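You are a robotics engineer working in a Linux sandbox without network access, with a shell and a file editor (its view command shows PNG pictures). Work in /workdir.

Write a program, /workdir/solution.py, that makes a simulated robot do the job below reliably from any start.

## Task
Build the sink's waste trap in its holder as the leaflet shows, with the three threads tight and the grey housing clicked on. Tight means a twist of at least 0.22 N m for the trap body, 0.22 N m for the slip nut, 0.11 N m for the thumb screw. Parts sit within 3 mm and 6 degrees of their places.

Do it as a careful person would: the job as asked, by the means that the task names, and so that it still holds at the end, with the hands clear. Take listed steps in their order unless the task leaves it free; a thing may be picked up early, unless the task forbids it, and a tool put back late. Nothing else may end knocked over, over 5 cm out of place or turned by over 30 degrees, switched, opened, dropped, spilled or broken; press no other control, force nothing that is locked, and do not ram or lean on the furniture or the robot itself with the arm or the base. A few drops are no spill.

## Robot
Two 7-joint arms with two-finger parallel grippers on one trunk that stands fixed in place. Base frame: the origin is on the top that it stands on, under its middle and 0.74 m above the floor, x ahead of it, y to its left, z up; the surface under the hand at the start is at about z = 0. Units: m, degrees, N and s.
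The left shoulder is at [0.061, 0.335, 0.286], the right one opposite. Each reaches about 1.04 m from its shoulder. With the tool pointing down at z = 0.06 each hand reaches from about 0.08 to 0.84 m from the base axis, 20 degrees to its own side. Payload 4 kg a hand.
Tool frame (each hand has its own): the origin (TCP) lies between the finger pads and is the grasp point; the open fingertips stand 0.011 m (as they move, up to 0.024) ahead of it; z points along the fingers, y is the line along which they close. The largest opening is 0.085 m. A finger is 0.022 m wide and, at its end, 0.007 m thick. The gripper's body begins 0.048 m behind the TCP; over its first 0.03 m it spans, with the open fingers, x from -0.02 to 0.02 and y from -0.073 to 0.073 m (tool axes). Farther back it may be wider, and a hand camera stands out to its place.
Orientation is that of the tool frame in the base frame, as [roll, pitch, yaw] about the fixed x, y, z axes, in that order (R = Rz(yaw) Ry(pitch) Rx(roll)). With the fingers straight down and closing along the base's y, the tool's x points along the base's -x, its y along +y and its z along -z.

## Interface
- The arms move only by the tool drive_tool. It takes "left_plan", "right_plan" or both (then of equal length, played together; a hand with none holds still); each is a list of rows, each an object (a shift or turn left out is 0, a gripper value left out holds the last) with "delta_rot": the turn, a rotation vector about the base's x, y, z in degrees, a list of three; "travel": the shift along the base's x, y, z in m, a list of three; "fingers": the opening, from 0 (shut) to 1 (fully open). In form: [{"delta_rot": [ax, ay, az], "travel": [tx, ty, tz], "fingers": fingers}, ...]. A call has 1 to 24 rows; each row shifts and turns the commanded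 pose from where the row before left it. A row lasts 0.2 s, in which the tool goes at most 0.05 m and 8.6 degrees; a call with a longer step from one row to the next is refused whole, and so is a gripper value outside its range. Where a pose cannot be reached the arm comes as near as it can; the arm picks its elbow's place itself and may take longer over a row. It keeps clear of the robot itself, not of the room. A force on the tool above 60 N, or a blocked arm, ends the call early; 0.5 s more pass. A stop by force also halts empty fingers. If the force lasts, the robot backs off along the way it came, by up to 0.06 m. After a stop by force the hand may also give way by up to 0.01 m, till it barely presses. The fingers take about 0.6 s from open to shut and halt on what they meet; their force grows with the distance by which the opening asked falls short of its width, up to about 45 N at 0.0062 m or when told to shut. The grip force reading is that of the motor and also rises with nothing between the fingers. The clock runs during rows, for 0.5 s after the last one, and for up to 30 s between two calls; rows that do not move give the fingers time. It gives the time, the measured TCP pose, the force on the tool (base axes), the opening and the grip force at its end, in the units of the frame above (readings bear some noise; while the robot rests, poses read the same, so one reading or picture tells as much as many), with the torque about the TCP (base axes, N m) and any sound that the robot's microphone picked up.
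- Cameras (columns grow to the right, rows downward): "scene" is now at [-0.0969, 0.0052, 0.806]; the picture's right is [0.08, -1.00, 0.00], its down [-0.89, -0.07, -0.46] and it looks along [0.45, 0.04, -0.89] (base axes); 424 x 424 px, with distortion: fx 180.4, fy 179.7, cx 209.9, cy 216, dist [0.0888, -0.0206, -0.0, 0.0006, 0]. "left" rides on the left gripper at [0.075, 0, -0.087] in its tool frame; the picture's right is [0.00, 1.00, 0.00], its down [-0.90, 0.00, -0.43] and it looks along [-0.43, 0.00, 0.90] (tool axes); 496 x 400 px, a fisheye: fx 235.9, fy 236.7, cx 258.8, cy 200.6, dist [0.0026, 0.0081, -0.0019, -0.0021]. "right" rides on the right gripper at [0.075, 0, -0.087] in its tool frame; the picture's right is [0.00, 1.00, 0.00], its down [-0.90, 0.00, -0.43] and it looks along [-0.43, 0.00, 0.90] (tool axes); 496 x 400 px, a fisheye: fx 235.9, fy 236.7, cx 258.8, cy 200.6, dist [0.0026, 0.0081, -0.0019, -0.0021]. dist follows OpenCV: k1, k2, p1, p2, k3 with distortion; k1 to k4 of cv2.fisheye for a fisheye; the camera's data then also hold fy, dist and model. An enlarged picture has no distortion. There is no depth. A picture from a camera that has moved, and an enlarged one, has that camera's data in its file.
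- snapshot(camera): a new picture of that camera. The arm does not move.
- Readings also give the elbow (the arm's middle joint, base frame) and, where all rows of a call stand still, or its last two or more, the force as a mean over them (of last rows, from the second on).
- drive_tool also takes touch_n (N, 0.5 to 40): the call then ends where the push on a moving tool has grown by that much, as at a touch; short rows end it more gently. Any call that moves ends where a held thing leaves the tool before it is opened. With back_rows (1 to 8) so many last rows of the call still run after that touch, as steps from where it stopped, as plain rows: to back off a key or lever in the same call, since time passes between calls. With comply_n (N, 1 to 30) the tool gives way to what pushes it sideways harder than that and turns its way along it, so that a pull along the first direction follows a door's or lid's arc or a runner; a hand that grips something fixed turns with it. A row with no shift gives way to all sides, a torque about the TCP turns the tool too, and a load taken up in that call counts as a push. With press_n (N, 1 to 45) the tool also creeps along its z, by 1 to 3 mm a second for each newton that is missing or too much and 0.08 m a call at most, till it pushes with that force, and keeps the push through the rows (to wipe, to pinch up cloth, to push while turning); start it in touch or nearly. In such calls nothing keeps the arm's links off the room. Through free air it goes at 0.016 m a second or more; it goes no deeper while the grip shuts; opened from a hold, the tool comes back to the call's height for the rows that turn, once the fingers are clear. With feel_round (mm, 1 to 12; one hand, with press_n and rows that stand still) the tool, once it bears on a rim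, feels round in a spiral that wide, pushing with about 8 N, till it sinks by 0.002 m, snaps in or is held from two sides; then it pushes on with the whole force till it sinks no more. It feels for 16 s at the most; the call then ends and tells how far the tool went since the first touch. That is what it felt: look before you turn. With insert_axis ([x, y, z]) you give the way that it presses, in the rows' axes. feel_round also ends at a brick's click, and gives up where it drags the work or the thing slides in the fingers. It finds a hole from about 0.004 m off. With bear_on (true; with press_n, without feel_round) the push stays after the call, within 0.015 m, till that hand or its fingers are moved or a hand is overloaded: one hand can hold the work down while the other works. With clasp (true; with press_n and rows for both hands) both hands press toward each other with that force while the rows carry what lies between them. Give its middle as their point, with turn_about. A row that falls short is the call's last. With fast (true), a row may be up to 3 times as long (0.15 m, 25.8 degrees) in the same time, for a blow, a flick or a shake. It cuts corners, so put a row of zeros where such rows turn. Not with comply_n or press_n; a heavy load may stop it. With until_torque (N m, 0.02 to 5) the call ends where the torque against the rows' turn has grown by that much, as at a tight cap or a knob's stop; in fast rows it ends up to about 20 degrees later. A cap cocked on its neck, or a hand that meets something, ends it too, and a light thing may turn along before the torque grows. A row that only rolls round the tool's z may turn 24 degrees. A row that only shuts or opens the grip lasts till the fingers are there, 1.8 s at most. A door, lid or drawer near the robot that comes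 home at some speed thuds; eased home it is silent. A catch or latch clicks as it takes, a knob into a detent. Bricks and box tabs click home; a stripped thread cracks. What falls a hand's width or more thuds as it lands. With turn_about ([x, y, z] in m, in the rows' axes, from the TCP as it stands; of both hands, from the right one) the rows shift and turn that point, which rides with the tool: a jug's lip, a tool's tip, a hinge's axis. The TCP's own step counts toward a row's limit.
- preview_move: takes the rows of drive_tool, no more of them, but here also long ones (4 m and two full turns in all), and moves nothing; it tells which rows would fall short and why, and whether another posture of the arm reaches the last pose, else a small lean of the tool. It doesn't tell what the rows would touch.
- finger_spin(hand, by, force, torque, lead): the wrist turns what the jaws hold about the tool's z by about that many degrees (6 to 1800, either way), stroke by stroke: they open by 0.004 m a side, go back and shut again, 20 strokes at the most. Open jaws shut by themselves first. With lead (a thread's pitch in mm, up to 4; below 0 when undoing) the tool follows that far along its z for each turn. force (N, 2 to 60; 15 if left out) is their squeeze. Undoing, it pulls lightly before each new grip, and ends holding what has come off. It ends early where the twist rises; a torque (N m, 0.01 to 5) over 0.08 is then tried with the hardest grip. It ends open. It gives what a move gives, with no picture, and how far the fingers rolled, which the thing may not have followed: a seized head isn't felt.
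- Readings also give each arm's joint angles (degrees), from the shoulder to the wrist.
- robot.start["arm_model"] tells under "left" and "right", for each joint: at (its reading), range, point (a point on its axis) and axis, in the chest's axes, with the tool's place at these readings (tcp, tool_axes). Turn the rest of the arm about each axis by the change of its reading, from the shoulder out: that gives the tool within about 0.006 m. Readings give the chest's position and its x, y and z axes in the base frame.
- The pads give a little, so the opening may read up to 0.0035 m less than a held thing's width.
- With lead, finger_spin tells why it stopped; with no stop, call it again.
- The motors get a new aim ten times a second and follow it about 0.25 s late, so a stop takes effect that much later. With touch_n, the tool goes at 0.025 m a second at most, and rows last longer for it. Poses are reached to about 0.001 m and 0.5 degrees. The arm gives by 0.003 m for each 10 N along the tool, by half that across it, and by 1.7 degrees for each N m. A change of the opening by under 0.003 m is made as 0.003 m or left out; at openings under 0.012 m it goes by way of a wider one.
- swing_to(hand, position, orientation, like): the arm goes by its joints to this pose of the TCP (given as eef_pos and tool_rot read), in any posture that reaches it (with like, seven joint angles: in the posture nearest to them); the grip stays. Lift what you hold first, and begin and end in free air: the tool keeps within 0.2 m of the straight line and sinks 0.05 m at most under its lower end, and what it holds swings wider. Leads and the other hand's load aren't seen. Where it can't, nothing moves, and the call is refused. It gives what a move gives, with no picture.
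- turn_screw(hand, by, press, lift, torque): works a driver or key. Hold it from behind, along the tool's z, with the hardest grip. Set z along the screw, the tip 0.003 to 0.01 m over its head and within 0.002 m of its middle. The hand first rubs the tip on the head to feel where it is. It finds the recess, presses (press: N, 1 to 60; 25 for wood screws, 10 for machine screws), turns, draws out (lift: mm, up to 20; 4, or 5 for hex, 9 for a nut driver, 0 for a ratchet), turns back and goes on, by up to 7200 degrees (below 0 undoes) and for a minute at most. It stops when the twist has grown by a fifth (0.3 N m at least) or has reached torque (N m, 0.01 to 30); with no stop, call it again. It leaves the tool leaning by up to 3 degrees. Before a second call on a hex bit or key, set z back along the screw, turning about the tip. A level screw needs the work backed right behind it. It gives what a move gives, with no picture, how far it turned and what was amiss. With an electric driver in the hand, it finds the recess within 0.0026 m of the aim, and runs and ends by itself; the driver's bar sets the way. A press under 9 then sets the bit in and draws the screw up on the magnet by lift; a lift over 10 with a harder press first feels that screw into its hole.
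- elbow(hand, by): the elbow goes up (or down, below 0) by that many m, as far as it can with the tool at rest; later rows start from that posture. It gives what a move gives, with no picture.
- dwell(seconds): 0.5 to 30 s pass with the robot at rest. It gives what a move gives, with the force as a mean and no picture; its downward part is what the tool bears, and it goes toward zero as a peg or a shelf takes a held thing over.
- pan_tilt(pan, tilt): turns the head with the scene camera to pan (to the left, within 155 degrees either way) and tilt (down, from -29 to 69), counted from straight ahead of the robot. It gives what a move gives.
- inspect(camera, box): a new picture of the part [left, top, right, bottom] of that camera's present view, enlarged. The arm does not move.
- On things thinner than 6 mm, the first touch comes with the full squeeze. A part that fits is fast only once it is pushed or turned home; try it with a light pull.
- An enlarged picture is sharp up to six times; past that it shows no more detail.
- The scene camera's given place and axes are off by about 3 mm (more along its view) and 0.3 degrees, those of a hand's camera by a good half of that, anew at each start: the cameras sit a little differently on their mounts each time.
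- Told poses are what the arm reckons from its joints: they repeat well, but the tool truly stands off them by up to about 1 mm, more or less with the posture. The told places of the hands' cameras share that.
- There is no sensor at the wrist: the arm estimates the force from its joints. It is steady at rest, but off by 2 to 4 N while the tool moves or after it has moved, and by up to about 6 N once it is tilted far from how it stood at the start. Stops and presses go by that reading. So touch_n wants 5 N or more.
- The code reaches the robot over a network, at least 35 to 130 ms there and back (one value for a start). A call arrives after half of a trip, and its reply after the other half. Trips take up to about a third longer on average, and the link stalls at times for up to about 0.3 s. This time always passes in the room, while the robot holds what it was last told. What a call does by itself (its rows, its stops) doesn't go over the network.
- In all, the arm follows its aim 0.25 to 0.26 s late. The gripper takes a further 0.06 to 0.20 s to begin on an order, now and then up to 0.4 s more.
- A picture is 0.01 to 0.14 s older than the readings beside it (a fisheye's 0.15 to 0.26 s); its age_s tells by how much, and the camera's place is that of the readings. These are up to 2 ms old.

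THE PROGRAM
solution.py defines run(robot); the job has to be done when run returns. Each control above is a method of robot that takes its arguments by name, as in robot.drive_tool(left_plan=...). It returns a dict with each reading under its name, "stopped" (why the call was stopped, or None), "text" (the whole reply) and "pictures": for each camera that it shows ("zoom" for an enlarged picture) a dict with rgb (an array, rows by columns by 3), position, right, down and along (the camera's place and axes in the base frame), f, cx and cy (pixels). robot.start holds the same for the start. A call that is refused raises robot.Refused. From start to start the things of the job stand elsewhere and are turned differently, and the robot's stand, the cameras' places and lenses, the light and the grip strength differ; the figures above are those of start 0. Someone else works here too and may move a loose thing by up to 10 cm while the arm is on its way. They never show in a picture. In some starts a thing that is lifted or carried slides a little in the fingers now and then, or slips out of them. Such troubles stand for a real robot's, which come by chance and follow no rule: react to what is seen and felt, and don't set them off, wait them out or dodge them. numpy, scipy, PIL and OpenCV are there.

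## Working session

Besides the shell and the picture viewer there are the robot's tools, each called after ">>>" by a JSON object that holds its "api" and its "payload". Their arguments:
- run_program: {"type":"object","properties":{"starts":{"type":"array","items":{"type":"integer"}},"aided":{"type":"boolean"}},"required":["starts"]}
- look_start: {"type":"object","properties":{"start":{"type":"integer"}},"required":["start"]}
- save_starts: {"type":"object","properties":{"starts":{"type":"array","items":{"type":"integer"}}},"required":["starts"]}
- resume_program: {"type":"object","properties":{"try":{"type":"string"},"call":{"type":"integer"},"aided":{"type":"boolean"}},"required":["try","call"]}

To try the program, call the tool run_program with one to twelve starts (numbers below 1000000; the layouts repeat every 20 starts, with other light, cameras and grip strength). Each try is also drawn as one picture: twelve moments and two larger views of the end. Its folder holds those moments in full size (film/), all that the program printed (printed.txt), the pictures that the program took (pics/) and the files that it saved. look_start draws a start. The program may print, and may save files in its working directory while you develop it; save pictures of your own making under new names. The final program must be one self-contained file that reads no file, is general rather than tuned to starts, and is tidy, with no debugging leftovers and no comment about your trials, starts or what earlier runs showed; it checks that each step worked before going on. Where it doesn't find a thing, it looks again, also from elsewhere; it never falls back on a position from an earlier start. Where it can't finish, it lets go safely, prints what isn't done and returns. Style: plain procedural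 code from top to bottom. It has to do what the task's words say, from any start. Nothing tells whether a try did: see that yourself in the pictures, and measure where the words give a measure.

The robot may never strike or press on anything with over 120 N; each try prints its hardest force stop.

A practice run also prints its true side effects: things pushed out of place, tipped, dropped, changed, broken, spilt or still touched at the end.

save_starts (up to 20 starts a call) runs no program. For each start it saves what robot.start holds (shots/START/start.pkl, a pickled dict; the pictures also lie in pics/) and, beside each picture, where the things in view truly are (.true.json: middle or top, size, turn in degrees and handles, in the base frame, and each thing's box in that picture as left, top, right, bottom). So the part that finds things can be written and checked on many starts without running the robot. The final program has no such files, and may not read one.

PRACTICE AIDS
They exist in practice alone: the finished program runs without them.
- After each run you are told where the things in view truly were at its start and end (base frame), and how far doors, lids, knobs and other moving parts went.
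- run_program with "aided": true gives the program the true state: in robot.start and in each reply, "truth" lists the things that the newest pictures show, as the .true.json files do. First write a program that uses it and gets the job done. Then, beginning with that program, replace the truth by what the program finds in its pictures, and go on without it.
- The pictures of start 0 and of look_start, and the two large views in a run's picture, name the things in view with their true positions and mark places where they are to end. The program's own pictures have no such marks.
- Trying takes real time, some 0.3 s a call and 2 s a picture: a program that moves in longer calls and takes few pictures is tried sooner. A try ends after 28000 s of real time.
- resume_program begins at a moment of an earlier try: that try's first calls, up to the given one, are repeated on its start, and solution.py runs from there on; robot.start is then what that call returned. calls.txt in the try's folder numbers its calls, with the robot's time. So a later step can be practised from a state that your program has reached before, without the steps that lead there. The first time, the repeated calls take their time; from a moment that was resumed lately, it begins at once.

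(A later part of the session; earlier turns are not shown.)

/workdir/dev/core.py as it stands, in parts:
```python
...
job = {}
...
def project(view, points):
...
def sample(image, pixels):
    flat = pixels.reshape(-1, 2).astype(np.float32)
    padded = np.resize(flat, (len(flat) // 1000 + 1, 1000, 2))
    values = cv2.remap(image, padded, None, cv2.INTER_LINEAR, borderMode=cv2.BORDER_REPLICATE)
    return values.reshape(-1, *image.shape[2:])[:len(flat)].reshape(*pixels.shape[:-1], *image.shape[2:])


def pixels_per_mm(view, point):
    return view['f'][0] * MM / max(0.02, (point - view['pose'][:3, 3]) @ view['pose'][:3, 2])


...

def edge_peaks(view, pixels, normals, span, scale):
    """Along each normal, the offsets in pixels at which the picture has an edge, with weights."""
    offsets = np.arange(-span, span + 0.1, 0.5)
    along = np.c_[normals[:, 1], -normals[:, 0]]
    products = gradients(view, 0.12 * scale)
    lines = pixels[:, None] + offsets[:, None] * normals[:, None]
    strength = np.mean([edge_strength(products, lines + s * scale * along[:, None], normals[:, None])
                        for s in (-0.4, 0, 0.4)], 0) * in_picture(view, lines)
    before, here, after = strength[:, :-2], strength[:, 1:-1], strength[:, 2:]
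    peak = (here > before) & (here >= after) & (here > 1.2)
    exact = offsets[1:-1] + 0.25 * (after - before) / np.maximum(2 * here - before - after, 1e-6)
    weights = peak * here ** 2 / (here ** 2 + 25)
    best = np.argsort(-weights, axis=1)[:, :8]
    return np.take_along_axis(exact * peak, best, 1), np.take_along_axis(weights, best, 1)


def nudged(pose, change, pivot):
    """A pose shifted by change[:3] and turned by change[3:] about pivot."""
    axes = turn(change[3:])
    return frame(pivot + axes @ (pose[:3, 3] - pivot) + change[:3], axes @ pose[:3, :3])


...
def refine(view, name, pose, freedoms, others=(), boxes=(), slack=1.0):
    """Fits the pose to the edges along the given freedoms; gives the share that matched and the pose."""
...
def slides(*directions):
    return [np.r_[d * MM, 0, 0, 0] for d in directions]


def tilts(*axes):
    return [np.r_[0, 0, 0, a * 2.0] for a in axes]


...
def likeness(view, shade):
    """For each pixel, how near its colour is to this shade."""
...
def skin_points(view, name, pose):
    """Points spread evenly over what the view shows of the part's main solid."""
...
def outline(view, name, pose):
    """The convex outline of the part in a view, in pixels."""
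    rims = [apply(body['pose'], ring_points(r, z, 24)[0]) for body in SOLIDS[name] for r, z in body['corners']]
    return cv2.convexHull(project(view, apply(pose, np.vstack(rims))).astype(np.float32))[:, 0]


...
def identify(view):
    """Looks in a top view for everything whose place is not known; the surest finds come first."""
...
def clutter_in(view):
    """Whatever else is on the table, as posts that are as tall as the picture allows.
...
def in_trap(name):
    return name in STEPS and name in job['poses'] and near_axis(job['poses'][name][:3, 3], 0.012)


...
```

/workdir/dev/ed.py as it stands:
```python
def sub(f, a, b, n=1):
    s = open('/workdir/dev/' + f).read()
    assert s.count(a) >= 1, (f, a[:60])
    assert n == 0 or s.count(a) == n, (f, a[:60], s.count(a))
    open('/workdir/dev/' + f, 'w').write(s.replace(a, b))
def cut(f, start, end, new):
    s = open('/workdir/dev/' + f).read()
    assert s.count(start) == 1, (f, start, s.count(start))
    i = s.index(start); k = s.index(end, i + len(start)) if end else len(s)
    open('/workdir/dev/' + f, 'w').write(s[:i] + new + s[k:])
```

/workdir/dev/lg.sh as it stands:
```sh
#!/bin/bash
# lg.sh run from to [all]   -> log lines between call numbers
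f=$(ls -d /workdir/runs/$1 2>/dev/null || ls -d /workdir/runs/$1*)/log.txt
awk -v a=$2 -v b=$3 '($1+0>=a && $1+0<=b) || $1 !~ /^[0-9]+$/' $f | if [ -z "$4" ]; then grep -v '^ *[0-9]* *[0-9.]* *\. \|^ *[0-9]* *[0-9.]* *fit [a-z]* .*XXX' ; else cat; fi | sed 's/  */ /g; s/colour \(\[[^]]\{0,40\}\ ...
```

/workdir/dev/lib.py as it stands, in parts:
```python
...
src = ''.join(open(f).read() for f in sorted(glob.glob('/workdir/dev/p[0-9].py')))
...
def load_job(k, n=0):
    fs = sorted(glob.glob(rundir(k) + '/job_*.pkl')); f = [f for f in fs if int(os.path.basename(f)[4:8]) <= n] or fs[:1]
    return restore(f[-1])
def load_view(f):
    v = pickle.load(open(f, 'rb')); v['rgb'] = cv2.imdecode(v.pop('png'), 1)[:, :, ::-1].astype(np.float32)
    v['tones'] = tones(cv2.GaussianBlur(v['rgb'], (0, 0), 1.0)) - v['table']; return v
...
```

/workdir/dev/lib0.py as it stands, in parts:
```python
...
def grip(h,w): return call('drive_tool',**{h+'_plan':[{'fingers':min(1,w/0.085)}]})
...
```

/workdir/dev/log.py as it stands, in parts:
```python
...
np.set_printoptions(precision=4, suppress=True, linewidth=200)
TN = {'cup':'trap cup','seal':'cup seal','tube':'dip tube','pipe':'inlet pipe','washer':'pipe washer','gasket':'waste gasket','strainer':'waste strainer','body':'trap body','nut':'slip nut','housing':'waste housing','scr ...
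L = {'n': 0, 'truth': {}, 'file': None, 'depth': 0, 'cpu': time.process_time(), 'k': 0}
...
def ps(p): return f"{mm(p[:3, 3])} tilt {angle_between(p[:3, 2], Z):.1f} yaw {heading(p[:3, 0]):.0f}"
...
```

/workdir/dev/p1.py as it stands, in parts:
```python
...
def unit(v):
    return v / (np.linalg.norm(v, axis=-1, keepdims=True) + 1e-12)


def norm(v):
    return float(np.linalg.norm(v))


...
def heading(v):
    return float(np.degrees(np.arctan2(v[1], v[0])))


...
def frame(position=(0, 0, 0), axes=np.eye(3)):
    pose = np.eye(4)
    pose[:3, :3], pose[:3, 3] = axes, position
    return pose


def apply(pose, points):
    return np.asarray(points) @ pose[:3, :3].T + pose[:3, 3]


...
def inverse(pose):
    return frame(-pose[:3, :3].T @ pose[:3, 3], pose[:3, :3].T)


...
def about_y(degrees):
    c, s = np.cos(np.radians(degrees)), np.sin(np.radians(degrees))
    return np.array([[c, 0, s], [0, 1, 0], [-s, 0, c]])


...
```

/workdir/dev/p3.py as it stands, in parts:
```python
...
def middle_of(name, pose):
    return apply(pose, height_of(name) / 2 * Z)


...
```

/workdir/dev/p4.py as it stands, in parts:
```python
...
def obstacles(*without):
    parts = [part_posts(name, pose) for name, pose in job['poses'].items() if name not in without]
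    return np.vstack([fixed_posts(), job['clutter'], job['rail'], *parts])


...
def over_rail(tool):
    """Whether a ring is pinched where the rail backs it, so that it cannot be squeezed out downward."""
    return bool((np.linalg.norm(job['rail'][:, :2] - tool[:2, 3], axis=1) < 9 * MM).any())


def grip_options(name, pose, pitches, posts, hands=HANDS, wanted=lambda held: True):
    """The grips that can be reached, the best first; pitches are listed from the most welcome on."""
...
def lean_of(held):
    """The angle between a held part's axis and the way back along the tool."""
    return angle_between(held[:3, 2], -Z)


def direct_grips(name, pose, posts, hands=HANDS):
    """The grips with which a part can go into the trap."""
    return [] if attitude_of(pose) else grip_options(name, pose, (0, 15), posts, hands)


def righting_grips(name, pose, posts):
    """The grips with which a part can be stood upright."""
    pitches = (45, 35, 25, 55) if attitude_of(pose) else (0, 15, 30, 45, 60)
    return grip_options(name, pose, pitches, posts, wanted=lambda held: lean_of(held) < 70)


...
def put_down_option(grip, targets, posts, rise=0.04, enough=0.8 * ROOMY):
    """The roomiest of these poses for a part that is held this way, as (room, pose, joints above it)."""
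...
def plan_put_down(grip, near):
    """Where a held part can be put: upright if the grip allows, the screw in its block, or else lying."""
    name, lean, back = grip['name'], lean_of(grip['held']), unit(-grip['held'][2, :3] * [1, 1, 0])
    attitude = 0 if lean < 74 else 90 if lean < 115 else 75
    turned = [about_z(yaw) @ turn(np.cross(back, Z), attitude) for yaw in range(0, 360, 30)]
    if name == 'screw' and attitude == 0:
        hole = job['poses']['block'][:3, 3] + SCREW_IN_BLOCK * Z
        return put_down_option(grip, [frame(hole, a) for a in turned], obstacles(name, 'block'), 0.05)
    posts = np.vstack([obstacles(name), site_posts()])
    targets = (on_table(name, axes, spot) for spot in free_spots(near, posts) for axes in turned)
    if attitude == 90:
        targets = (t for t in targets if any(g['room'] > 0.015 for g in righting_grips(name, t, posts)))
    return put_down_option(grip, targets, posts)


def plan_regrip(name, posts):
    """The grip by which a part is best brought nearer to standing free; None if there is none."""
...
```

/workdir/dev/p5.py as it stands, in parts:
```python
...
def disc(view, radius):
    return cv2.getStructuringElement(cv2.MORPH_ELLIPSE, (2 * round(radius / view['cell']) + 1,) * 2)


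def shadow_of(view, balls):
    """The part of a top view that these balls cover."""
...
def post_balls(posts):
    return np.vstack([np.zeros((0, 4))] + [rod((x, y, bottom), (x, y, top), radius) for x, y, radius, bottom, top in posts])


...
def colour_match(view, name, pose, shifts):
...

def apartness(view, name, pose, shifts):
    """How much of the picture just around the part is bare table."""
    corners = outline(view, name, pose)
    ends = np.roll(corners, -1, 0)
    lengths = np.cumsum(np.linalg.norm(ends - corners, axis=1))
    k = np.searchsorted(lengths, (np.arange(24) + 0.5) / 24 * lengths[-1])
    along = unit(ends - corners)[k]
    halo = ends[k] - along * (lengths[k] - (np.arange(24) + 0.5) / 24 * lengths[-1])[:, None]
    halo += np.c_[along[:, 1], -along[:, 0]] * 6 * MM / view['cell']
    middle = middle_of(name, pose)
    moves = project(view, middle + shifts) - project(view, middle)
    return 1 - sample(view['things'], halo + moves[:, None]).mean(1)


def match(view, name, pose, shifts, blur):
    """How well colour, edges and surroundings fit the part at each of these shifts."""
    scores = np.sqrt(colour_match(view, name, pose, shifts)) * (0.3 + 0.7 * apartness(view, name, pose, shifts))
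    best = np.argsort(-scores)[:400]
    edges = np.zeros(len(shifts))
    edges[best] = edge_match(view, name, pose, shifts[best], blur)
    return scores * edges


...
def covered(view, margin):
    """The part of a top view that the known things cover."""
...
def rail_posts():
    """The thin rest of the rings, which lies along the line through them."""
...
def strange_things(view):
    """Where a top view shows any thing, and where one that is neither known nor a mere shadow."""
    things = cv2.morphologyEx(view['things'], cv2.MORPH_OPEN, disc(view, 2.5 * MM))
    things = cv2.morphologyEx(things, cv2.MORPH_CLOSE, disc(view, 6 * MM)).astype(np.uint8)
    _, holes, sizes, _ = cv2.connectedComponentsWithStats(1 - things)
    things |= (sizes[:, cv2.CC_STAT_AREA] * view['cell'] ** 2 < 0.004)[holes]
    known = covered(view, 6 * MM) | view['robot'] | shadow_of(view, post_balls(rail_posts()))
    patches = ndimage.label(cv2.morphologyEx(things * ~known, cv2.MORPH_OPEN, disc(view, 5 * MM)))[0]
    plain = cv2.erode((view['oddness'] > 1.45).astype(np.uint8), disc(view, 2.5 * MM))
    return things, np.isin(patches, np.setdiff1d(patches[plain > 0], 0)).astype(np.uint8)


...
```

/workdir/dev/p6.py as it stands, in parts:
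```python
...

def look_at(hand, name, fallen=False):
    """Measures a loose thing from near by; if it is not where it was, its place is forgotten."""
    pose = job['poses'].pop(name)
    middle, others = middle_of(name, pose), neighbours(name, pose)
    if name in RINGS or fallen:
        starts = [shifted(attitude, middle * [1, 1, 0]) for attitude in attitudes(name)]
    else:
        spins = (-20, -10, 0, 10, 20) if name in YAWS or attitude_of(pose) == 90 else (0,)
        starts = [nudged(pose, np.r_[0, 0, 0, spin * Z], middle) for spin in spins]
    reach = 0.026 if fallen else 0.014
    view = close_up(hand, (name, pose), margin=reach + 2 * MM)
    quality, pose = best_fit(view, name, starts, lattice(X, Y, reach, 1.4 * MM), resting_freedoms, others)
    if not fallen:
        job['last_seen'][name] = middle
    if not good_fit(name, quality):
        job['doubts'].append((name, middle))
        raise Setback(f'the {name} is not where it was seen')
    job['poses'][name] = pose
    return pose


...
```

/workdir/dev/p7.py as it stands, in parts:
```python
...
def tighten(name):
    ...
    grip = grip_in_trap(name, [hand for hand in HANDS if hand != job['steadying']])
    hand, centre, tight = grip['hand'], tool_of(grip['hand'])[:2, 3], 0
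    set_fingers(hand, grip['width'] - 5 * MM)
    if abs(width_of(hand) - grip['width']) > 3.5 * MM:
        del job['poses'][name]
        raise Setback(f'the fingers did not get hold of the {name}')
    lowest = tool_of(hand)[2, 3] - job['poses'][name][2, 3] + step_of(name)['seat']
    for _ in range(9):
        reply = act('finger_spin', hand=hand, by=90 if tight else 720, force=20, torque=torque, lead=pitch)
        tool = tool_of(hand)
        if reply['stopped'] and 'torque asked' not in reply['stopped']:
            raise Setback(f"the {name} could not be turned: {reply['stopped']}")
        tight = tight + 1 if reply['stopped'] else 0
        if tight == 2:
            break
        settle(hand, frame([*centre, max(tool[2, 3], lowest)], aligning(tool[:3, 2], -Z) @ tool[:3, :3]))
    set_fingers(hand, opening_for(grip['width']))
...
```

```bash
cd /workdir/dev; cat > /tmp/b.py <<'E'
import sys; sys.path.insert(0,'/workdir/dev')
from lib import *
print(load_job('044_start10',460))
for n,p in job['poses'].items():
    if not in_trap(n): print(n,ps(p))
for pose in [job['poses']['screw'], frame([.3904,.1911,.0101],about_y(90))]:
    job['poses']['screw']=pose
    posts=obstacles('screw')
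    for pitch in (45,35,25,55):
      gs=grip_options('screw',pose,(pitch,),posts,wanted=lambda held: lean_of(held)<70)
      for g in gs[:6]:
        print(pitch,g['hand'],round(lean_of(g['held'])),round(g['room']*1e3,1),round(plan_put_down(g,pose[:3,3])[0]*1e3,1))
b=job['poses']['block'][:3,3]
C=job['clutter']; print(C[np.hypot(*(C[:,:2]-b[:2]).T)<.15])
E
python /tmp/b.py
```

```text
screw
block [288.2 267.0 0.0] tilt 0.0 yaw -0
holder [347.6 -49.9 0.0] tilt 0.0 yaw 0
screw [414.2 204.1 10.1] tilt 90.0 yaw 32
45 left 45 3.9 20.8
45 left 45 3.3 25.0
35 left 55 2.7 20.1
35 left 55 3.2 17.1
25 left 65 3.9 16.4
25 left 65 3.3 -3.7
25 left 65 18.5 -3.7
[[0.4289 0.313  0.0066 0.     0.042 ]
 [0.4289 0.3042 0.0066 0.     0.048 ]
 [0.4289 0.2955 0.0066 0.     0.048 ]
 [0.4289 0.2867 0.0066 0.     0.048 ]
 [0.4201 0.3305 0.0066 0.     0.03  ]
 [0.4201 0.3217 0.0066 0.     0.042 ]
 [0.4201 0.313  0.0066 0.     0.048 ]
 [0.4201 0.3042 0.0066 0.     0.06  ]
 [0.4201 0.2955 0.0066 0.     0.06  ]
 [0.4201 0.2867 0.0066 0.     0.06  ]
 [0.4114 0.3305 0.0066 0.     0.036 ]
 [0.4114 0.3217 0.0066 0.     0.048 ]
 [0.4114 0.313  0.0066 0.     0.06  ]
 [0.4114 0.3042 0.0066 0.     0.066 ]
 [0.4114 0.2955 0.0066 0.     0.072 ]
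 [0.4114 0.2867 0.0066 0.     0.078 ]
 [0.4026 0.3217 0.0066 0.     0.054 ]
 [0.4026 0.313  0.0066 0.     0.066 ]
 [0.2976 0.1817 0.0066 0.     0.018 ]
 [0.2976 0.173  0.0066 0.     0.018 ]
 [0.2976 0.1642 0.0066 0.     0.024 ]
 [0.2889 0.1905 0.0066 0.     0.018 ]
 [0.2889 0.1817 0.0066 0.     0.03  ]
 [0.2889 0.173  0.0066 0.     0.036 ]
 [0.2889 0.1642 0.0066 0.     0.036 ]
 [0.2889 0.1555 0.0066 0.     0.03  ]
 [0.2801 0.1905 0.0066 0.     0.024 ]
 [0.2801 0.1817 0.0066 0.     0.042 ]
 [0.2801 0.173  0.0066 0.     0.054 ]
 [0.2801 0.1642 0.0066 0.     0.054 ]
 [0.2801 0.1555 0.0066 0.     0.054 ]
 [0.2714 0.1817 0.0066 0.     0.054 ]
 [0.2714 0.173  0.0066 0.     0.066 ]
 [0.2714 0.1642 0.0066 0.     0.078 ]
 [0.2714 0.1555 0.0066 0.     0.072 ]
 [0.2626 0.1817 0.0066 0.     0.06  ]
 [0.2626 0.173  0.0066 0.     0.078 ]]
```

```bash
cd /workdir/dev; cat > /tmp/c.py <<'E'
import sys; sys.path.insert(0,'/workdir/dev')
from lib import *
import lib, inspect
S=src[src.index('def edge_peaks'):src.index('def nudged')]
V=[]
for f in sorted(glob.glob('/workdir/runs/04[1-4]*/v????_screw.pkl')):
    v=load_view(f); name,pose,others=v['items'][0]; t=v['truth'].get('thumb screw')
    ok=t is not None and norm(middle_of(name,pose)-t['centre'])<.004
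    if '041_start4/v0457' in f: continue
    V.append((f,v,pose,others,ok))
print(len(V))
for blur,k in ((.12,25),(.2,25),(.3,25),(.12,9),(.2,12),(.2,50)):
    exec(S.replace('0.12 * scale',f'{blur} * scale').replace('+ 25)',f'+ {k})'),lib.__dict__)
    g=[];b=[]
    for f,v,pose,others,ok in V:
        q,p=refine(v,'screw',pose,slides(X,Y)+tilts(Z),others,v['boxes'],1.0)
        (g if ok else b).append(round(q,2))
    print(blur,k,'right',sorted(g)[:10],np.median(g),'wrong',sorted(b)[::-1][:8])
E
python /tmp/c.py
```

```text
130
0.12 25 right [0.32, 0.34, 0.37, 0.37, 0.38, 0.39, 0.42, 0.45, 0.46, 0.54] 0.725 wrong [0.36, 0.33, 0.32, 0.32, 0.3, 0.3, 0.29, 0.28]
0.2 25 right [0.37, 0.38, 0.39, 0.41, 0.42, 0.44, 0.45, 0.48, 0.48, 0.56] 0.705 wrong [0.38, 0.33, 0.32, 0.3, 0.3, 0.29, 0.28, 0.28]
0.3 25 right [0.36, 0.38, 0.4, 0.42, 0.43, 0.44, 0.44, 0.45, 0.46, 0.53] 0.63 wrong [0.38, 0.34, 0.31, 0.31, 0.3, 0.28, 0.27, 0.27]
0.12 9 right [0.39, 0.39, 0.41, 0.42, 0.42, 0.44, 0.48, 0.5, 0.5, 0.6] 0.765 wrong [0.37, 0.35, 0.34, 0.33, 0.32, 0.32, 0.31, 0.31]
0.2 12 right [0.42, 0.43, 0.43, 0.45, 0.46, 0.48, 0.49, 0.51, 0.51, 0.59] 0.72 wrong [0.38, 0.34, 0.33, 0.32, 0.31, 0.31, 0.29, 0.29]
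0.2 50 right [0.3, 0.31, 0.34, 0.36, 0.38, 0.39, 0.4, 0.42, 0.44, 0.52] 0.675 wrong [0.37, 0.32, 0.31, 0.29, 0.28, 0.28, 0.27, 0.27]
```

```bash
cd /workdir/dev; cat > /tmp/c.py <<'E'
import sys; sys.path.insert(0,'/workdir/dev')
from lib import *
for f in sorted(glob.glob('/workdir/runs/04[1-4]*/v????_screw.pkl')):
    v=load_view(f); name,pose,others=v['items'][0]; t=v['truth'].get('thumb screw')
    ok=t is not None and norm(middle_of(name,pose)-t['centre'])<.004
    q,p=refine(v,'screw',pose,slides(X,Y)+tilts(Z),others,v['boxes'],1.0)
    if q>.6 or q<.22: continue
    bright,red,yellow=np.moveaxis(v['tones'],-1,0)
    hue=(np.hypot(red/.085,(yellow-.15*np.minimum(bright,0))/.13)>1).astype(np.float32)
    pts=apply(pose,skin_points(v,name,pose)); pix=project(v,pts)
    cover=np.zeros(hue.shape,np.uint8); cv2.fillConvexPoly(cover,outline(v,name,pose).round().astype(np.int32),1)
    s=pixels_per_mm(v,pose[:3,3]); d=cv2.distanceTransform(1-cover,cv2.DIST_L2,3)/s
    halo=(d>1.5)&(d<5)
    st=likeness(v,'steel')
    print(f[14:-10],'RIGHT' if ok else '     ',f'q {q:.2f} hue in {sample(hue,pix).mean():.2f} out {hue[halo].mean():.2f} steel in {sample(st,pix).mean():.2f} out {st[halo].mean():.2f}')
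E
python /tmp/c.py
```

```text
041_start4/v0462       q 0.23 hue in 1.00 out 0.99 steel in 0.57 out 0.68
041_start4/v0477       q 0.26 hue in 0.86 out 0.77 steel in 0.52 out 0.49
041_start4/v0482       q 0.25 hue in 0.97 out 0.99 steel in 0.58 out 0.67
041_start4/v0503       q 0.26 hue in 0.91 out 0.99 steel in 0.58 out 0.63
041_start4/v0523       q 0.24 hue in 1.00 out 1.00 steel in 0.59 out 0.67
041_start4/v0539       q 0.28 hue in 0.99 out 0.73 steel in 0.76 out 0.58
041_start4/v0544       q 0.23 hue in 0.94 out 0.99 steel in 0.54 out 0.68
041_start4/v0559       q 0.36 hue in 0.82 out 0.76 steel in 0.62 out 0.55
041_start4/v0564       q 0.29 hue in 0.94 out 0.99 steel in 0.65 out 0.64
041_start4/v0579       q 0.33 hue in 0.58 out 0.88 steel in 0.25 out 0.65
041_start4/v0584       q 0.26 hue in 0.90 out 0.99 steel in 0.58 out 0.65
041_start5/v0502       q 0.26 hue in 0.97 out 0.95 steel in 0.64 out 0.69
041_start5/v0520 RIGHT q 0.58 hue in 0.74 out 0.00 steel in 0.61 out 0.01
041_start5/v0573       q 0.28 hue in 0.97 out 0.96 steel in 0.61 out 0.67
041_start5/v0611       q 0.28 hue in 0.16 out 0.35 steel in 0.12 out 0.27
041_start5/v0616       q 0.27 hue in 0.91 out 0.95 steel in 0.59 out 0.68
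041_start5/v0636       q 0.27 hue in 0.88 out 0.53 steel in 0.50 out 0.29
041_start5/v0641       q 0.25 hue in 1.00 out 0.92 steel in 0.63 out 0.57
041_start5/v0660       q 0.30 hue in 0.91 out 0.47 steel in 0.61 out 0.29
041_start5/v0665       q 0.24 hue in 0.97 out 0.95 steel in 0.61 out 0.66
041_start5/v0684       q 0.32 hue in 0.66 out 0.53 steel in 0.50 out 0.35
041_start5/v0689       q 0.27 hue in 0.92 out 0.95 steel in 0.60 out 0.69
041_start5/v0708       q 0.26 hue in 0.39 out 0.84 steel in 0.19 out 0.57
041_start5/v0713       q 0.28 hue in 0.96 out 0.96 steel in 0.60 out 0.67
041_start5/v0732       q 0.24 hue in 0.79 out 0.59 steel in 0.20 out 0.40
044_start9/v0465 RIGHT q 0.46 hue in 0.78 out 0.00 steel in 0.56 out 0.01
044_start9/v0476 RIGHT q 0.42 hue in 0.74 out 0.00 steel in 0.51 out 0.02
044_start9/v0577 RIGHT q 0.32 hue in 0.76 out 0.00 steel in 0.55 out 0.02
044_start9/v0645       q 0.32 hue in 1.00 out 0.81 steel in 0.64 out 0.45
044_start9/v0781       q 0.26 hue in 0.97 out 0.76 steel in 0.68 out 0.48
044_start9/v0919       q 0.27 hue in 1.00 out 0.79 steel in 0.79 out 0.52
044_start9/v1001 RIGHT q 0.37 hue in 0.78 out 0.00 steel in 0.57 out 0.01
044_start9/v1009 RIGHT q 0.39 hue in 0.75 out 0.00 steel in 0.50 out 0.01
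044_start9/v1110 RIGHT q 0.37 hue in 0.81 out 0.00 steel in 0.61 out 0.01
044_start9/v1177       q 0.25 hue in 1.00 out 0.74 steel in 0.63 out 0.46
044_start9/v1245       q 0.26 hue in 0.97 out 0.99 steel in 0.37 out 0.67
044_start9/v1313       q 0.28 hue in 1.00 out 0.71 steel in 0.81 out 0.46
044_start9/v1365       q 0.30 hue in 0.91 out 0.74 steel in 0.31 out 0.19
044_start9/v1589 RIGHT q 0.34 hue in 0.75 out 0.00 steel in 0.48 out 0.02
044_start9/v1597 RIGHT q 0.38 hue in 0.80 out 0.00 steel in 0.58 out 0.02
044_start9/v1603 RIGHT q 0.45 hue in 0.75 out 0.00 steel in 0.56 out 0.02
044_start9/v1622 RIGHT q 0.54 hue in 0.78 out 0.06 steel in 0.61 out 0.03
```

```bash
cd /workdir/dev; python - <<'E'
from ed import *
cut('p5.py','def apartness(','def match(','''def colour_around(view, mask, name, pose, shifts):
    """How much of the picture just around the part lies in a mask."""
    corners, middle = outline(view, name, pose), middle_of(name, pose)
    ends = np.roll(corners, -1, 0)
    lengths = np.cumsum(np.linalg.norm(ends - corners, axis=1))
    marks = (np.arange(24) + 0.5) / 24 * lengths[-1]
    k = np.searchsorted(lengths, marks)
    along = unit(ends - corners)[k]
    halo = ends[k] - along * (lengths[k] - marks)[:, None]
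    halo += np.c_[along[:, 1], -along[:, 0]] * 6 * pixels_per_mm(view, middle * [1, 1, 0])
    moves = project(view, middle + shifts) - project(view, middle)
    return sample(mask, halo + moves[:, None]).mean(1)


'''.replace('colour_around','share_around'))
sub('p5.py',"""    scores = np.sqrt(colour_match(view, name, pose, shifts)) * (0.3 + 0.7 * apartness(view, name, pose, shifts))
""","""    crowded = share_around(view, view['things'], name, pose, shifts)
    scores = np.sqrt(colour_match(view, name, pose, shifts)) * (1 - 0.7 * crowded)
""")
sub('p6.py',"""def look_at(hand""","""def stands_out(view, name, pose):
    \"\"\"Whether a part shows its colour within its outline and not around it.\"\"\"
    mask, here = likeness(view, COLOURS[name]), np.zeros((1, 3))
    return colour_match(view, name, pose, here)[0] - share_around(view, mask, name, pose, here)[0] > 0.4


def look_at(hand""")
sub('p6.py',"""    if not fallen:
        job['last_seen'][name] = middle
""","""    if name == 'screw' and stands_out(view, name, pose):
        # The screw mirrors the table, so its edges may be faint.
        quality += 0.2
    if not fallen:
        job['last_seen'][name] = middle
""")
sub('p5.py',"""    known = covered(view, 6 * MM) | view['robot'] | shadow_of(view, post_balls(rail_posts()))
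    patches = ndimage.label(cv2.morphologyEx(things * ~known, cv2.MORPH_OPEN, disc(view, 5 * MM)))[0]
""","""    view['known'] = view.get('known', view['robot']) | covered(view, 6 * MM) | shadow_of(view, post_balls(rail_posts()))
    patches = ndimage.label(cv2.morphologyEx(things * ~view['known'], cv2.MORPH_OPEN, disc(view, 5 * MM)))[0]
""")
sub('p4.py',"""        targets = (t for t in targets if any(g['room'] > 0.015 for g in righting_grips(name, t, posts)))
    return put_down_option(grip, targets, posts)
""","""        targets = (target for target in targets if easy_to_right(name, target, posts))
    return put_down_option(grip, targets, posts)


def easy_to_right(name, pose, posts):
    grips = [grip for grip in righting_grips(name, pose, posts) if grip['room'] > 0.012]
    return any(plan_put_down(grip, pose[:3, 3])[0] > 0.01 for grip in grips[:2])
""")
E
cat > /tmp/c.py <<'E'
import sys; sys.path.insert(0,'/workdir/dev')
from lib import *
g=[];b=[]
for f in sorted(glob.glob('/workdir/runs/04[1-4]*/v????_screw.pkl')):
    v=load_view(f); name,pose,others=v['items'][0]; t=v['truth'].get('thumb screw')
    ok=t is not None and norm(middle_of(name,pose)-t['centre'])<.004
    if pose[2,3]>.1: continue
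    mask, here = likeness(v, COLOURS[name]), np.zeros((1, 3))
    (g if ok else b).append(round(float(colour_match(v, name, pose, here)[0] - share_around(v, mask, name, pose, here)[0]),2))
print(sorted(g),sorted(b)[::-1])
load_job('044_start10',460)
job['clutter']=job['bystanders']
t0=time.time(); g=plan_regrip('screw',obstacles('screw')); print(g['hand'],lean_of(g['held']),g['room'],time.time()-t0)
if lean_of(g['held'])>74:
  t0=time.time(); r,t,j=plan_put_down(g,job['poses']['screw'][:3,3]); print(r,ps(t),heading(t[:3,2]),time.time()-t0)
  job['poses']['screw']=t; g=plan_regrip('screw',obstacles('screw')); print(g['hand'],lean_of(g['held']),g['room'],time.time()-t0)
E
python /tmp/c.py; W=230 ./lg.sh 044_start3 534 612 all | grep 'finger\|fit\|!!' | sed "s/{'by.*lead': 1}//" | cut -c1-260;  W=200 ./lg.sh 044_start6 432 458 all | cut -c1-150
```

```text
[0.03, 0.08, 0.11, 0.14, 0.2, 0.25, 0.29, 0.3, 0.33, 0.37, 0.39, 0.39, 0.4, 0.4, 0.41, 0.43, 0.43, 0.44, 0.45, 0.45, 0.45, 0.45, 0.46, 0.47, 0.47, 0.47, 0.48, 0.49, 0.49, 0.49, 0.49, 0.49, 0.5, 0.5, 0.51, 0.51, 0.52, 0.52, 0.53, 0.53, 0.54, 0.55, 0.55, 0.55, 0.56, 0.56, 0.56, 0.56, 0.56, 0.57, 0.57, 0.57, 0.57, 0.57, 0.58, 0.58, 0.59, 0.6, 0.6, 0.6, 0.6, 0.6, 0.6, 0.63, 0.67] [0.4, 0.35, 0.31, 0.29, 0.26, 0.22, 0.22, 0.2, 0.18, 0.17, 0.16, 0.14, 0.12, 0.11, 0.11, 0.09, 0.09, 0.07, 0.02, -0.01, -0.01, -0.1, -0.1, -0.16, -0.16, -0.25, -0.36, -0.43, -0.46]
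left 55.00000000008025 0.016718751626096706 0.13119053840637207
 534 1185.5 fit screw q=0.81 [347.0 -49.6 204.8] tilt 0.0 yaw 0 | TRUE [348.0 -50.0 226.0] tilt 0 yaw -89.0 z [205.0 246.0] err [-1.0 0.4 -0.7]
 543 1251.3 . finger r  -> [347.5 -49.6 252.1] F[ 0.4 4.2 -0.2] w29.3 j7 -161 M[-0.7, 0.2, 0.12] ['fingers rolled: 720.0', 'strokes: 5']
 546 1314.6 . finger r  -> [348.6 -49.0 249.4] F[1. 1.8 0.6] w29.3 j7 -161 M[-0.27, 0.27, 0.21] ['fingers rolled: 720.0', 'strokes: 5']
 548 1376.8 . finger r  -> [347.6 -49.4 248.4] F[-0.3 1.9 0.8] w29.3 j7 -161 M[-0.29, 0.14, 0.13] ['fingers rolled: 720.0', 'strokes: 5']
 551 1418.7 . finger r  -> [347.3 -49.4 248.6] F[-1.6 1.5 0.5] w29.3 j7 78 STOP the twist at the wrist rose to the torque asked for M[-0.19, -0.02, 0.11] ['fingers rolled: 96.0', '
 556 1432.5 . finger r  -> [347.0 -49.9 249.6] F[0.4 0.8 0.5] w29.6 j7 -14 M[-0.1, 0.21, 0.19] ['fingers rolled: 90.0', 'strokes: 2']
 559 1446.2 . finger r  -> [347.3 -49.9 249.1] F[1. 2.1 0.7] w29.6 j7 -15 STOP the twist at the wrist rose to the torque asked for M[-0.2, 0.18, 0.28] ['fingers rolled: 1.0', 'stro
 560 1461.2 . finger r  -> [347.3 -49.5 248.8] F[0.8 2.6 0.4] w30.4 j7 -102 M[-0.47, 0.2, 0.15] ['fingers rolled: 90.0', 'strokes: 3']
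 566 1479.2 . finger r  -> [347.9 -50.4 248.6] F[0.2 2.8 0.4] w29.3 j7 -108 STOP the twist at the wrist rose to the torque asked for M[-0.4, 0.09, 0.08] ['fingers rolled: 2.0', 'st
 572 1499.9 . finger r  -> [347.3 -49.7 249.0] F[1.1 0.9 0.3] w29.6 j7 -137 M[-0.04, 0.32, 0.16] ['fingers rolled: 90.0', 'strokes: 2']
 580 1509.8 fit screw q=0.84 [347.2 -49.6 198.9] tilt 0.0 yaw 0 | TRUE [348.0 -50.0 220.0] tilt 0 yaw -144.0 z [199.0 240.0] err [-0.8 0.4 -0.6]
 584 1521.7 !! tighten: the screw is not tight yet 
 584 1521.7 !! install: the screw is not tight yet 
 598 1543.8 fit screw q=0.82 [347.3 -50.0 199.3] tilt 0.0 yaw 0 | TRUE [348.0 -50.0 220.0] tilt 0 yaw -144.0 z [199.0 240.0] err [-0.7 0.0 -0.2]
 603 1592.5 . finger r  -> [346.8 -49.9 248.0] F[0.6 1.6 0.6] w30.4 j7 -48 STOP the twist at the wrist rose to the torque asked for M[-0.18, 0.3, 0.14] ['fingers rolled: 236.0', 's
 609 1611.8 . finger r  -> [347.6 -50.2 249.9] F[1.2 3. 1.3] w29.6 j7 -68 STOP the twist at the wrist rose to the torque asked for M[-0.58, 0.28, 0.09] ['fingers rolled: 15.0', 'str
 612 1614.9 fit screw q=0.82 [347.1 -50.1 199.0] tilt 0.0 yaw 0 | TRUE [348.0 -50.0 220.0] tilt 0 yaw -160.0 z [199.0 240.0] err [-0.9 -0.1 -0.5]
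 432 1017.1 . drive_ r 4r -> [88.6 124.0 28.6] F[-0.8 1.2 1.1] w77.2 j7 -37
 433 1018.3 . drive_ r 3r {'touch_n': 7} -> [87.2 123.8 24.2] F[-0.7 1.3 1.1] w77.2 j7 -37
 434 1019.2 . drive_ r 1r f=48.8 -> [87.2 123.8 24.1] F[-0.9 1.3 1. ] w49.1 j7 -37
 434 1019.2 !! pick_up: the fingers did not get hold of the strainer 
 434 1019.2 !! regrip: the fingers did not get hold of the strainer 
 434 1019.2 !! install: the fingers did not get hold of the strainer 
 434 1019.2 > withdraw 
 435 1020.0 . drive_ r 1r f=49.1 -> [87.2 123.8 24.1] F[-0.7 1. 1.2] w49.1 j7 -37
 436 1023.0 . drive_ r 12r {'touch_n': 15} -> [101.1 127.6 81.7] F[-1. 0.1 -1. ] w49.1 j7 -40
 436 1023.0 > install strainer
 436 1023.0 > look_where_left strainer
 436 1023.0 > look_down 
 437 1025.5 . swing_ r -> [101.8 126.5 320.2] F[1. 0.2 0.6] w49.1 j7 -54
 438 1029.5 . swing_ r -> [473.9 -287.6 311.2] F[0.9 0.5 0.6] w49.1 j7 -27
 439 1033.3 . swing_ r -> [156.5 -693.5 308.9] F[ 1.8 1.9 -0.4] w49.1 j7 1
 440 1037.2 . swing_ l -> [362.0 357.0 328.4] F[0.2 1.8 1.5] w16.8 j7 59
 441 1041.5 . swing_ l -> [157.0 122.2 332.7] F[ 1.4 -0.7 0.2] w16.8 j7 116
 442 1042.7 . drive_ l 3r -> [157.2 122.2 332.7] F[ 1.4 -0.7 0.2] w16.8 j7 116
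 443 1042.7 . snapsh - {'camera': 'left'}
 444 1042.7 . inspec - {'camera': 'left', 'box': [149, 0, 369, 219]}
 444 1042.7 found strainer [-3.0 136.8 0.0] tilt 0.0 yaw 0
 444 1042.7 missing []
 445 1047.9 . swing_ l -> [362.0 357.4 327.5] F[ 1. -0.3 -0.1] w16.8 j7 58
 446 1051.7 . swing_ l -> [157.1 694.3 309.8] F[ 1.2 -1.1 0.2] w16.8 j7 1
 447 1056.3 . swing_ r -> [507.1 -267.8 271.9] F[ 0.2 0.4 -1. ] w49.1 j7 68
 448 1058.9 . swing_ r -> [375.7 39.6 247.2] F[ 0. -0.1 0.8] w49.1 j7 100
 449 1061.6 . swing_ r -> [49.6 189.6 219.4] F[1.3 0.5 1.2] w49.1 j7 135
 450 1062.9 . swing_ r -> [50.0 189.6 152.5] F[0.6 1.3 0. ] w49.1 j7 133
 451 1064.0 . drive_ r 3r -> [50.0 189.7 153.0] F[0.5 1.4 0.1] w49.1 j7 133
 451 1064.0 > look_at right strainer
 452 1064.0 . inspec - {'camera': 'right', 'box': [207, 44, 308, 145]}
 452 1064.0 fit strainer q=0.79 [-4.0 136.6 0.0] tilt 0.0 yaw 0 | TRUE [-3.0 137.0 6.0] tilt 0 yaw 8.0 z [0.0 12.0] err [-1.0 -0.4 0.0]
 452 1064.0 < look_at [-4.0 136.6 0.0] tilt 0.0 yaw 0 
 452 1064.0 > pick_up strainer right lean 15 w 58.8 room 5.4
 453 1066.0 . drive_ r 1r f=76.8 -> [49.9 189.6 152.9] F[0.5 1.2 0.2] w77.2 j7 133
 453 1066.0 !! pick_up: there is no clear way for the arm 
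 453 1066.0 !! install: there is no clear way for the arm 
 453 1066.0 > withdraw 
 454 1071.6 . drive_ r 1r f=77.2 -> [49.9 189.6 152.9] F[0.8 1.1 0.3] w77.2 j7 133 cpu 4.9
 455 1074.6 . drive_ r 12r {'touch_n': 15} -> [49.8 189.7 213.3] F[ 0.4 0.3 -1.3] w77.2 j7 133
 455 1074.6 > install strainer
 455 1074.6 > pick_up strainer right lean 15 w 58.8 room 6.1
 456 1075.6 . drive_ r 1r f=76.8 -> [49.7 189.7 213.0] F[ 0.5 0.3 -1.4] w77.2 j7 133
 457 1077.9 . swing_ r -> [50.8 190.5 320.1] F[-0.3 1.8 -0.5] w77.2 j7 134
 458 1084.9 . swing_ r -> [-12.9 145.3 97.5] F[ 0.6 0. -0.3] w77.2 j7 9
```

```bash
cd /workdir/runs; for d in 039_start2 040* 041* 043* 044*; do echo -n "$d"; grep -E '> tighten|\. finger' $d/log.txt | sed -E "s/.*> tighten (.*)/| \1/; s/.*'by': ([0-9]+).*STOP.*rolled: ([0-9]+).*/S\2/; s/.*'by': ([0-9]+).*rolled: ([0-9]+).*/\2/" | tr '\n' ' '; echo; done
```

```text
039_start2| body 720 S381 S2 | nut 720 S362 S2 | screw 720 720 720 S38 S1 
040_start1| nut 720 S356 S11 | screw 720 720 720 S45 S1 
041_start3| body 720 S387 S3 | nut 720 S342 S12 
041_start4| body 720 S352 S2 | nut 720 S358 S2 
041_start5| body 720 S372 S2 | nut 720 S377 S2 | nut | nut | nut S2 S2 
041_start6| body 720 S362 S2 | nut 720 S342 S3 
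041_start7| body 720 S377 S2 
041_start8| body 720 S372 S3 | nut 720 S371 S3 | screw 720 720 720 S2 90 S2 S2 
043_start3| body 720 S387 S2 | nut 720 S342 S12 
043_start5| body 720 S373 S2 | nut 720 S371 S2 
044_start10| body 720 S362 S8 | nut 720 S342 S9 | screw 720 720 720 S232 S17 
044_start11| body 720 S362 S2 | nut 720 S342 S11 | screw 720 720 S691 S18 
044_start3| body 720 S387 S8 | nut 720 S342 S11 | screw 720 720 720 S96 90 S1 90 S2 90 | screw S236 S15 
044_start6| body 720 S362 S2 | nut 720 S342 S2 | screw 720 720 S711 S2 
044_start7| body 720 S383 S2 | nut 720 S363 S3 | screw 720 720 720 S47 S2 
044_start9| body 720 S381 S2 | nut 720 S342 S2 | screw 720 720 720 S17 S37 
```

```bash
cd /workdir/dev; python - <<'E'
from ed import *
sub('p6.py',"pose, here)[0] > 0.4\n","pose, here)[0] > 0.42\n")
sub('p6.py',"        quality += 0.2\n","        quality += 0.15\n")
sub('p7.py',"by=90 if tight else 720,","by=720,")
E
./build.sh log.py; cat > /tmp/c.py <<'E'
import sys; sys.path.insert(0,'/workdir/dev')
from lib import *
for f in sorted(glob.glob('/workdir/runs/044_start9/v????_screw.pkl'))[:30]:
    v=load_view(f); name,pose,others=v['items'][0]; print(int(stands_out(v,name,pose)),end='')
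print()
for k,nm in (('044_start3','seal'),('044_start9','seal'),('044_start10','washer'),('044_start6','seal'),('044_start7','gasket')):
    load_job(k,60 if nm=='seal' else 300); job['poses'].pop('cup',None)
    g=direct_grips(nm,job['poses'][nm],obstacles(nm))[0]; t=job['poses'][nm]@inverse(g['held']); print(k,nm,g['hand'],round(heading(t[:3,3]-job['poses'][nm][:3,3])),over_rail(t),g['room'])
load_job('044_start3',60); v=job['overview']; v['robot']=v['robot'].astype(bool); print(len(job['clutter']),len(clutter_in(v))); del job['poses']['pipe']; print(len(clutter_in(v)))
E
OMP_NUM_THREADS=1 python /tmp/c.py; OMP_NUM_THREADS=1 python s5.py 1 5 2>&1 | tail -3
```

```text
110010000011001000000111111100
044_start3 seal right 15 True 0.01904680519496049
044_start9 seal right 15 True 0.017989211218463638
    rgb, shown, pose, T, now = pickle.load(open(f'/tmp/top{s}.pkl', 'rb')); cell = 1.25 * MM; low, high = np.array([-0.15, -0.85]), np.array([0.85, 0.9]); eye = pose[:3, 3]
                                           ~~~~^^^^^^^^^^^^^^^^^^^^^^^^^^
FileNotFoundError: [Errno 2] No such file or directory: '/tmp/top1.pkl'Traceback (most recent call last):
  File "/tmp/c.py", line 8, in <module>
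    g=direct_grips(nm,job['poses'][nm],obstacles(nm))[0]; t=job['poses'][nm]@inverse(g['held']); print(k,nm,g['hand'],round(heading(t[:3,3]-job['poses'][nm][:3,3])),over_rail(t),g['room'])
      ~~~~~~~~~~~~~~~~~~~~~~~~~~~~~~~~~~~~~~~~~~~~~~~^^^
IndexError: list index out of range
```

```bash
cd /workdir/dev; cat > /tmp/c.py <<'E'
import sys; sys.path.insert(0,'/workdir/dev')
from lib import *
for k,nm in (('044_start10','washer'),('044_start6','seal'),('044_start7','gasket')):
    load_job(k,60)
    g=direct_grips(nm,job['poses'][nm],obstacles(nm))[0]; t=job['poses'][nm]@inverse(g['held']); print(k,nm,g['hand'],round(heading(t[:3,3]-job['poses'][nm][:3,3])),over_rail(t),g['room'])
load_job('044_start3',60); v=job['overview']; print(len(job['clutter']),len(clutter_in(v))); old=job['poses']; job['poses']={}; print(len(clutter_in(v)))
identify(v); print({n:round(norm(job['poses'][n][:3,3]-old[n][:3,3])*1e3,1) for n in job['poses']})
E
OMP_NUM_THREADS=1 python /tmp/c.py
```

```text
044_start10 washer left -150 True 0.020331315701284502
044_start6 seal right 150 True 0.020833333333333336
044_start7 gasket left 150 True 0.01879780792014525
2268 2268
2268
{'block': 0.0, 'seal': 0.0, 'washer': 0.0, 'holder': 0.0, 'gasket': 0.0, 'body': 0.0, 'strainer': 0.0, 'housing': 0.0, 'nut': 0.0, 'pipe': 0.0, 'cup': 0.0, 'tube': 0.0, 'screw': 0.0}
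```

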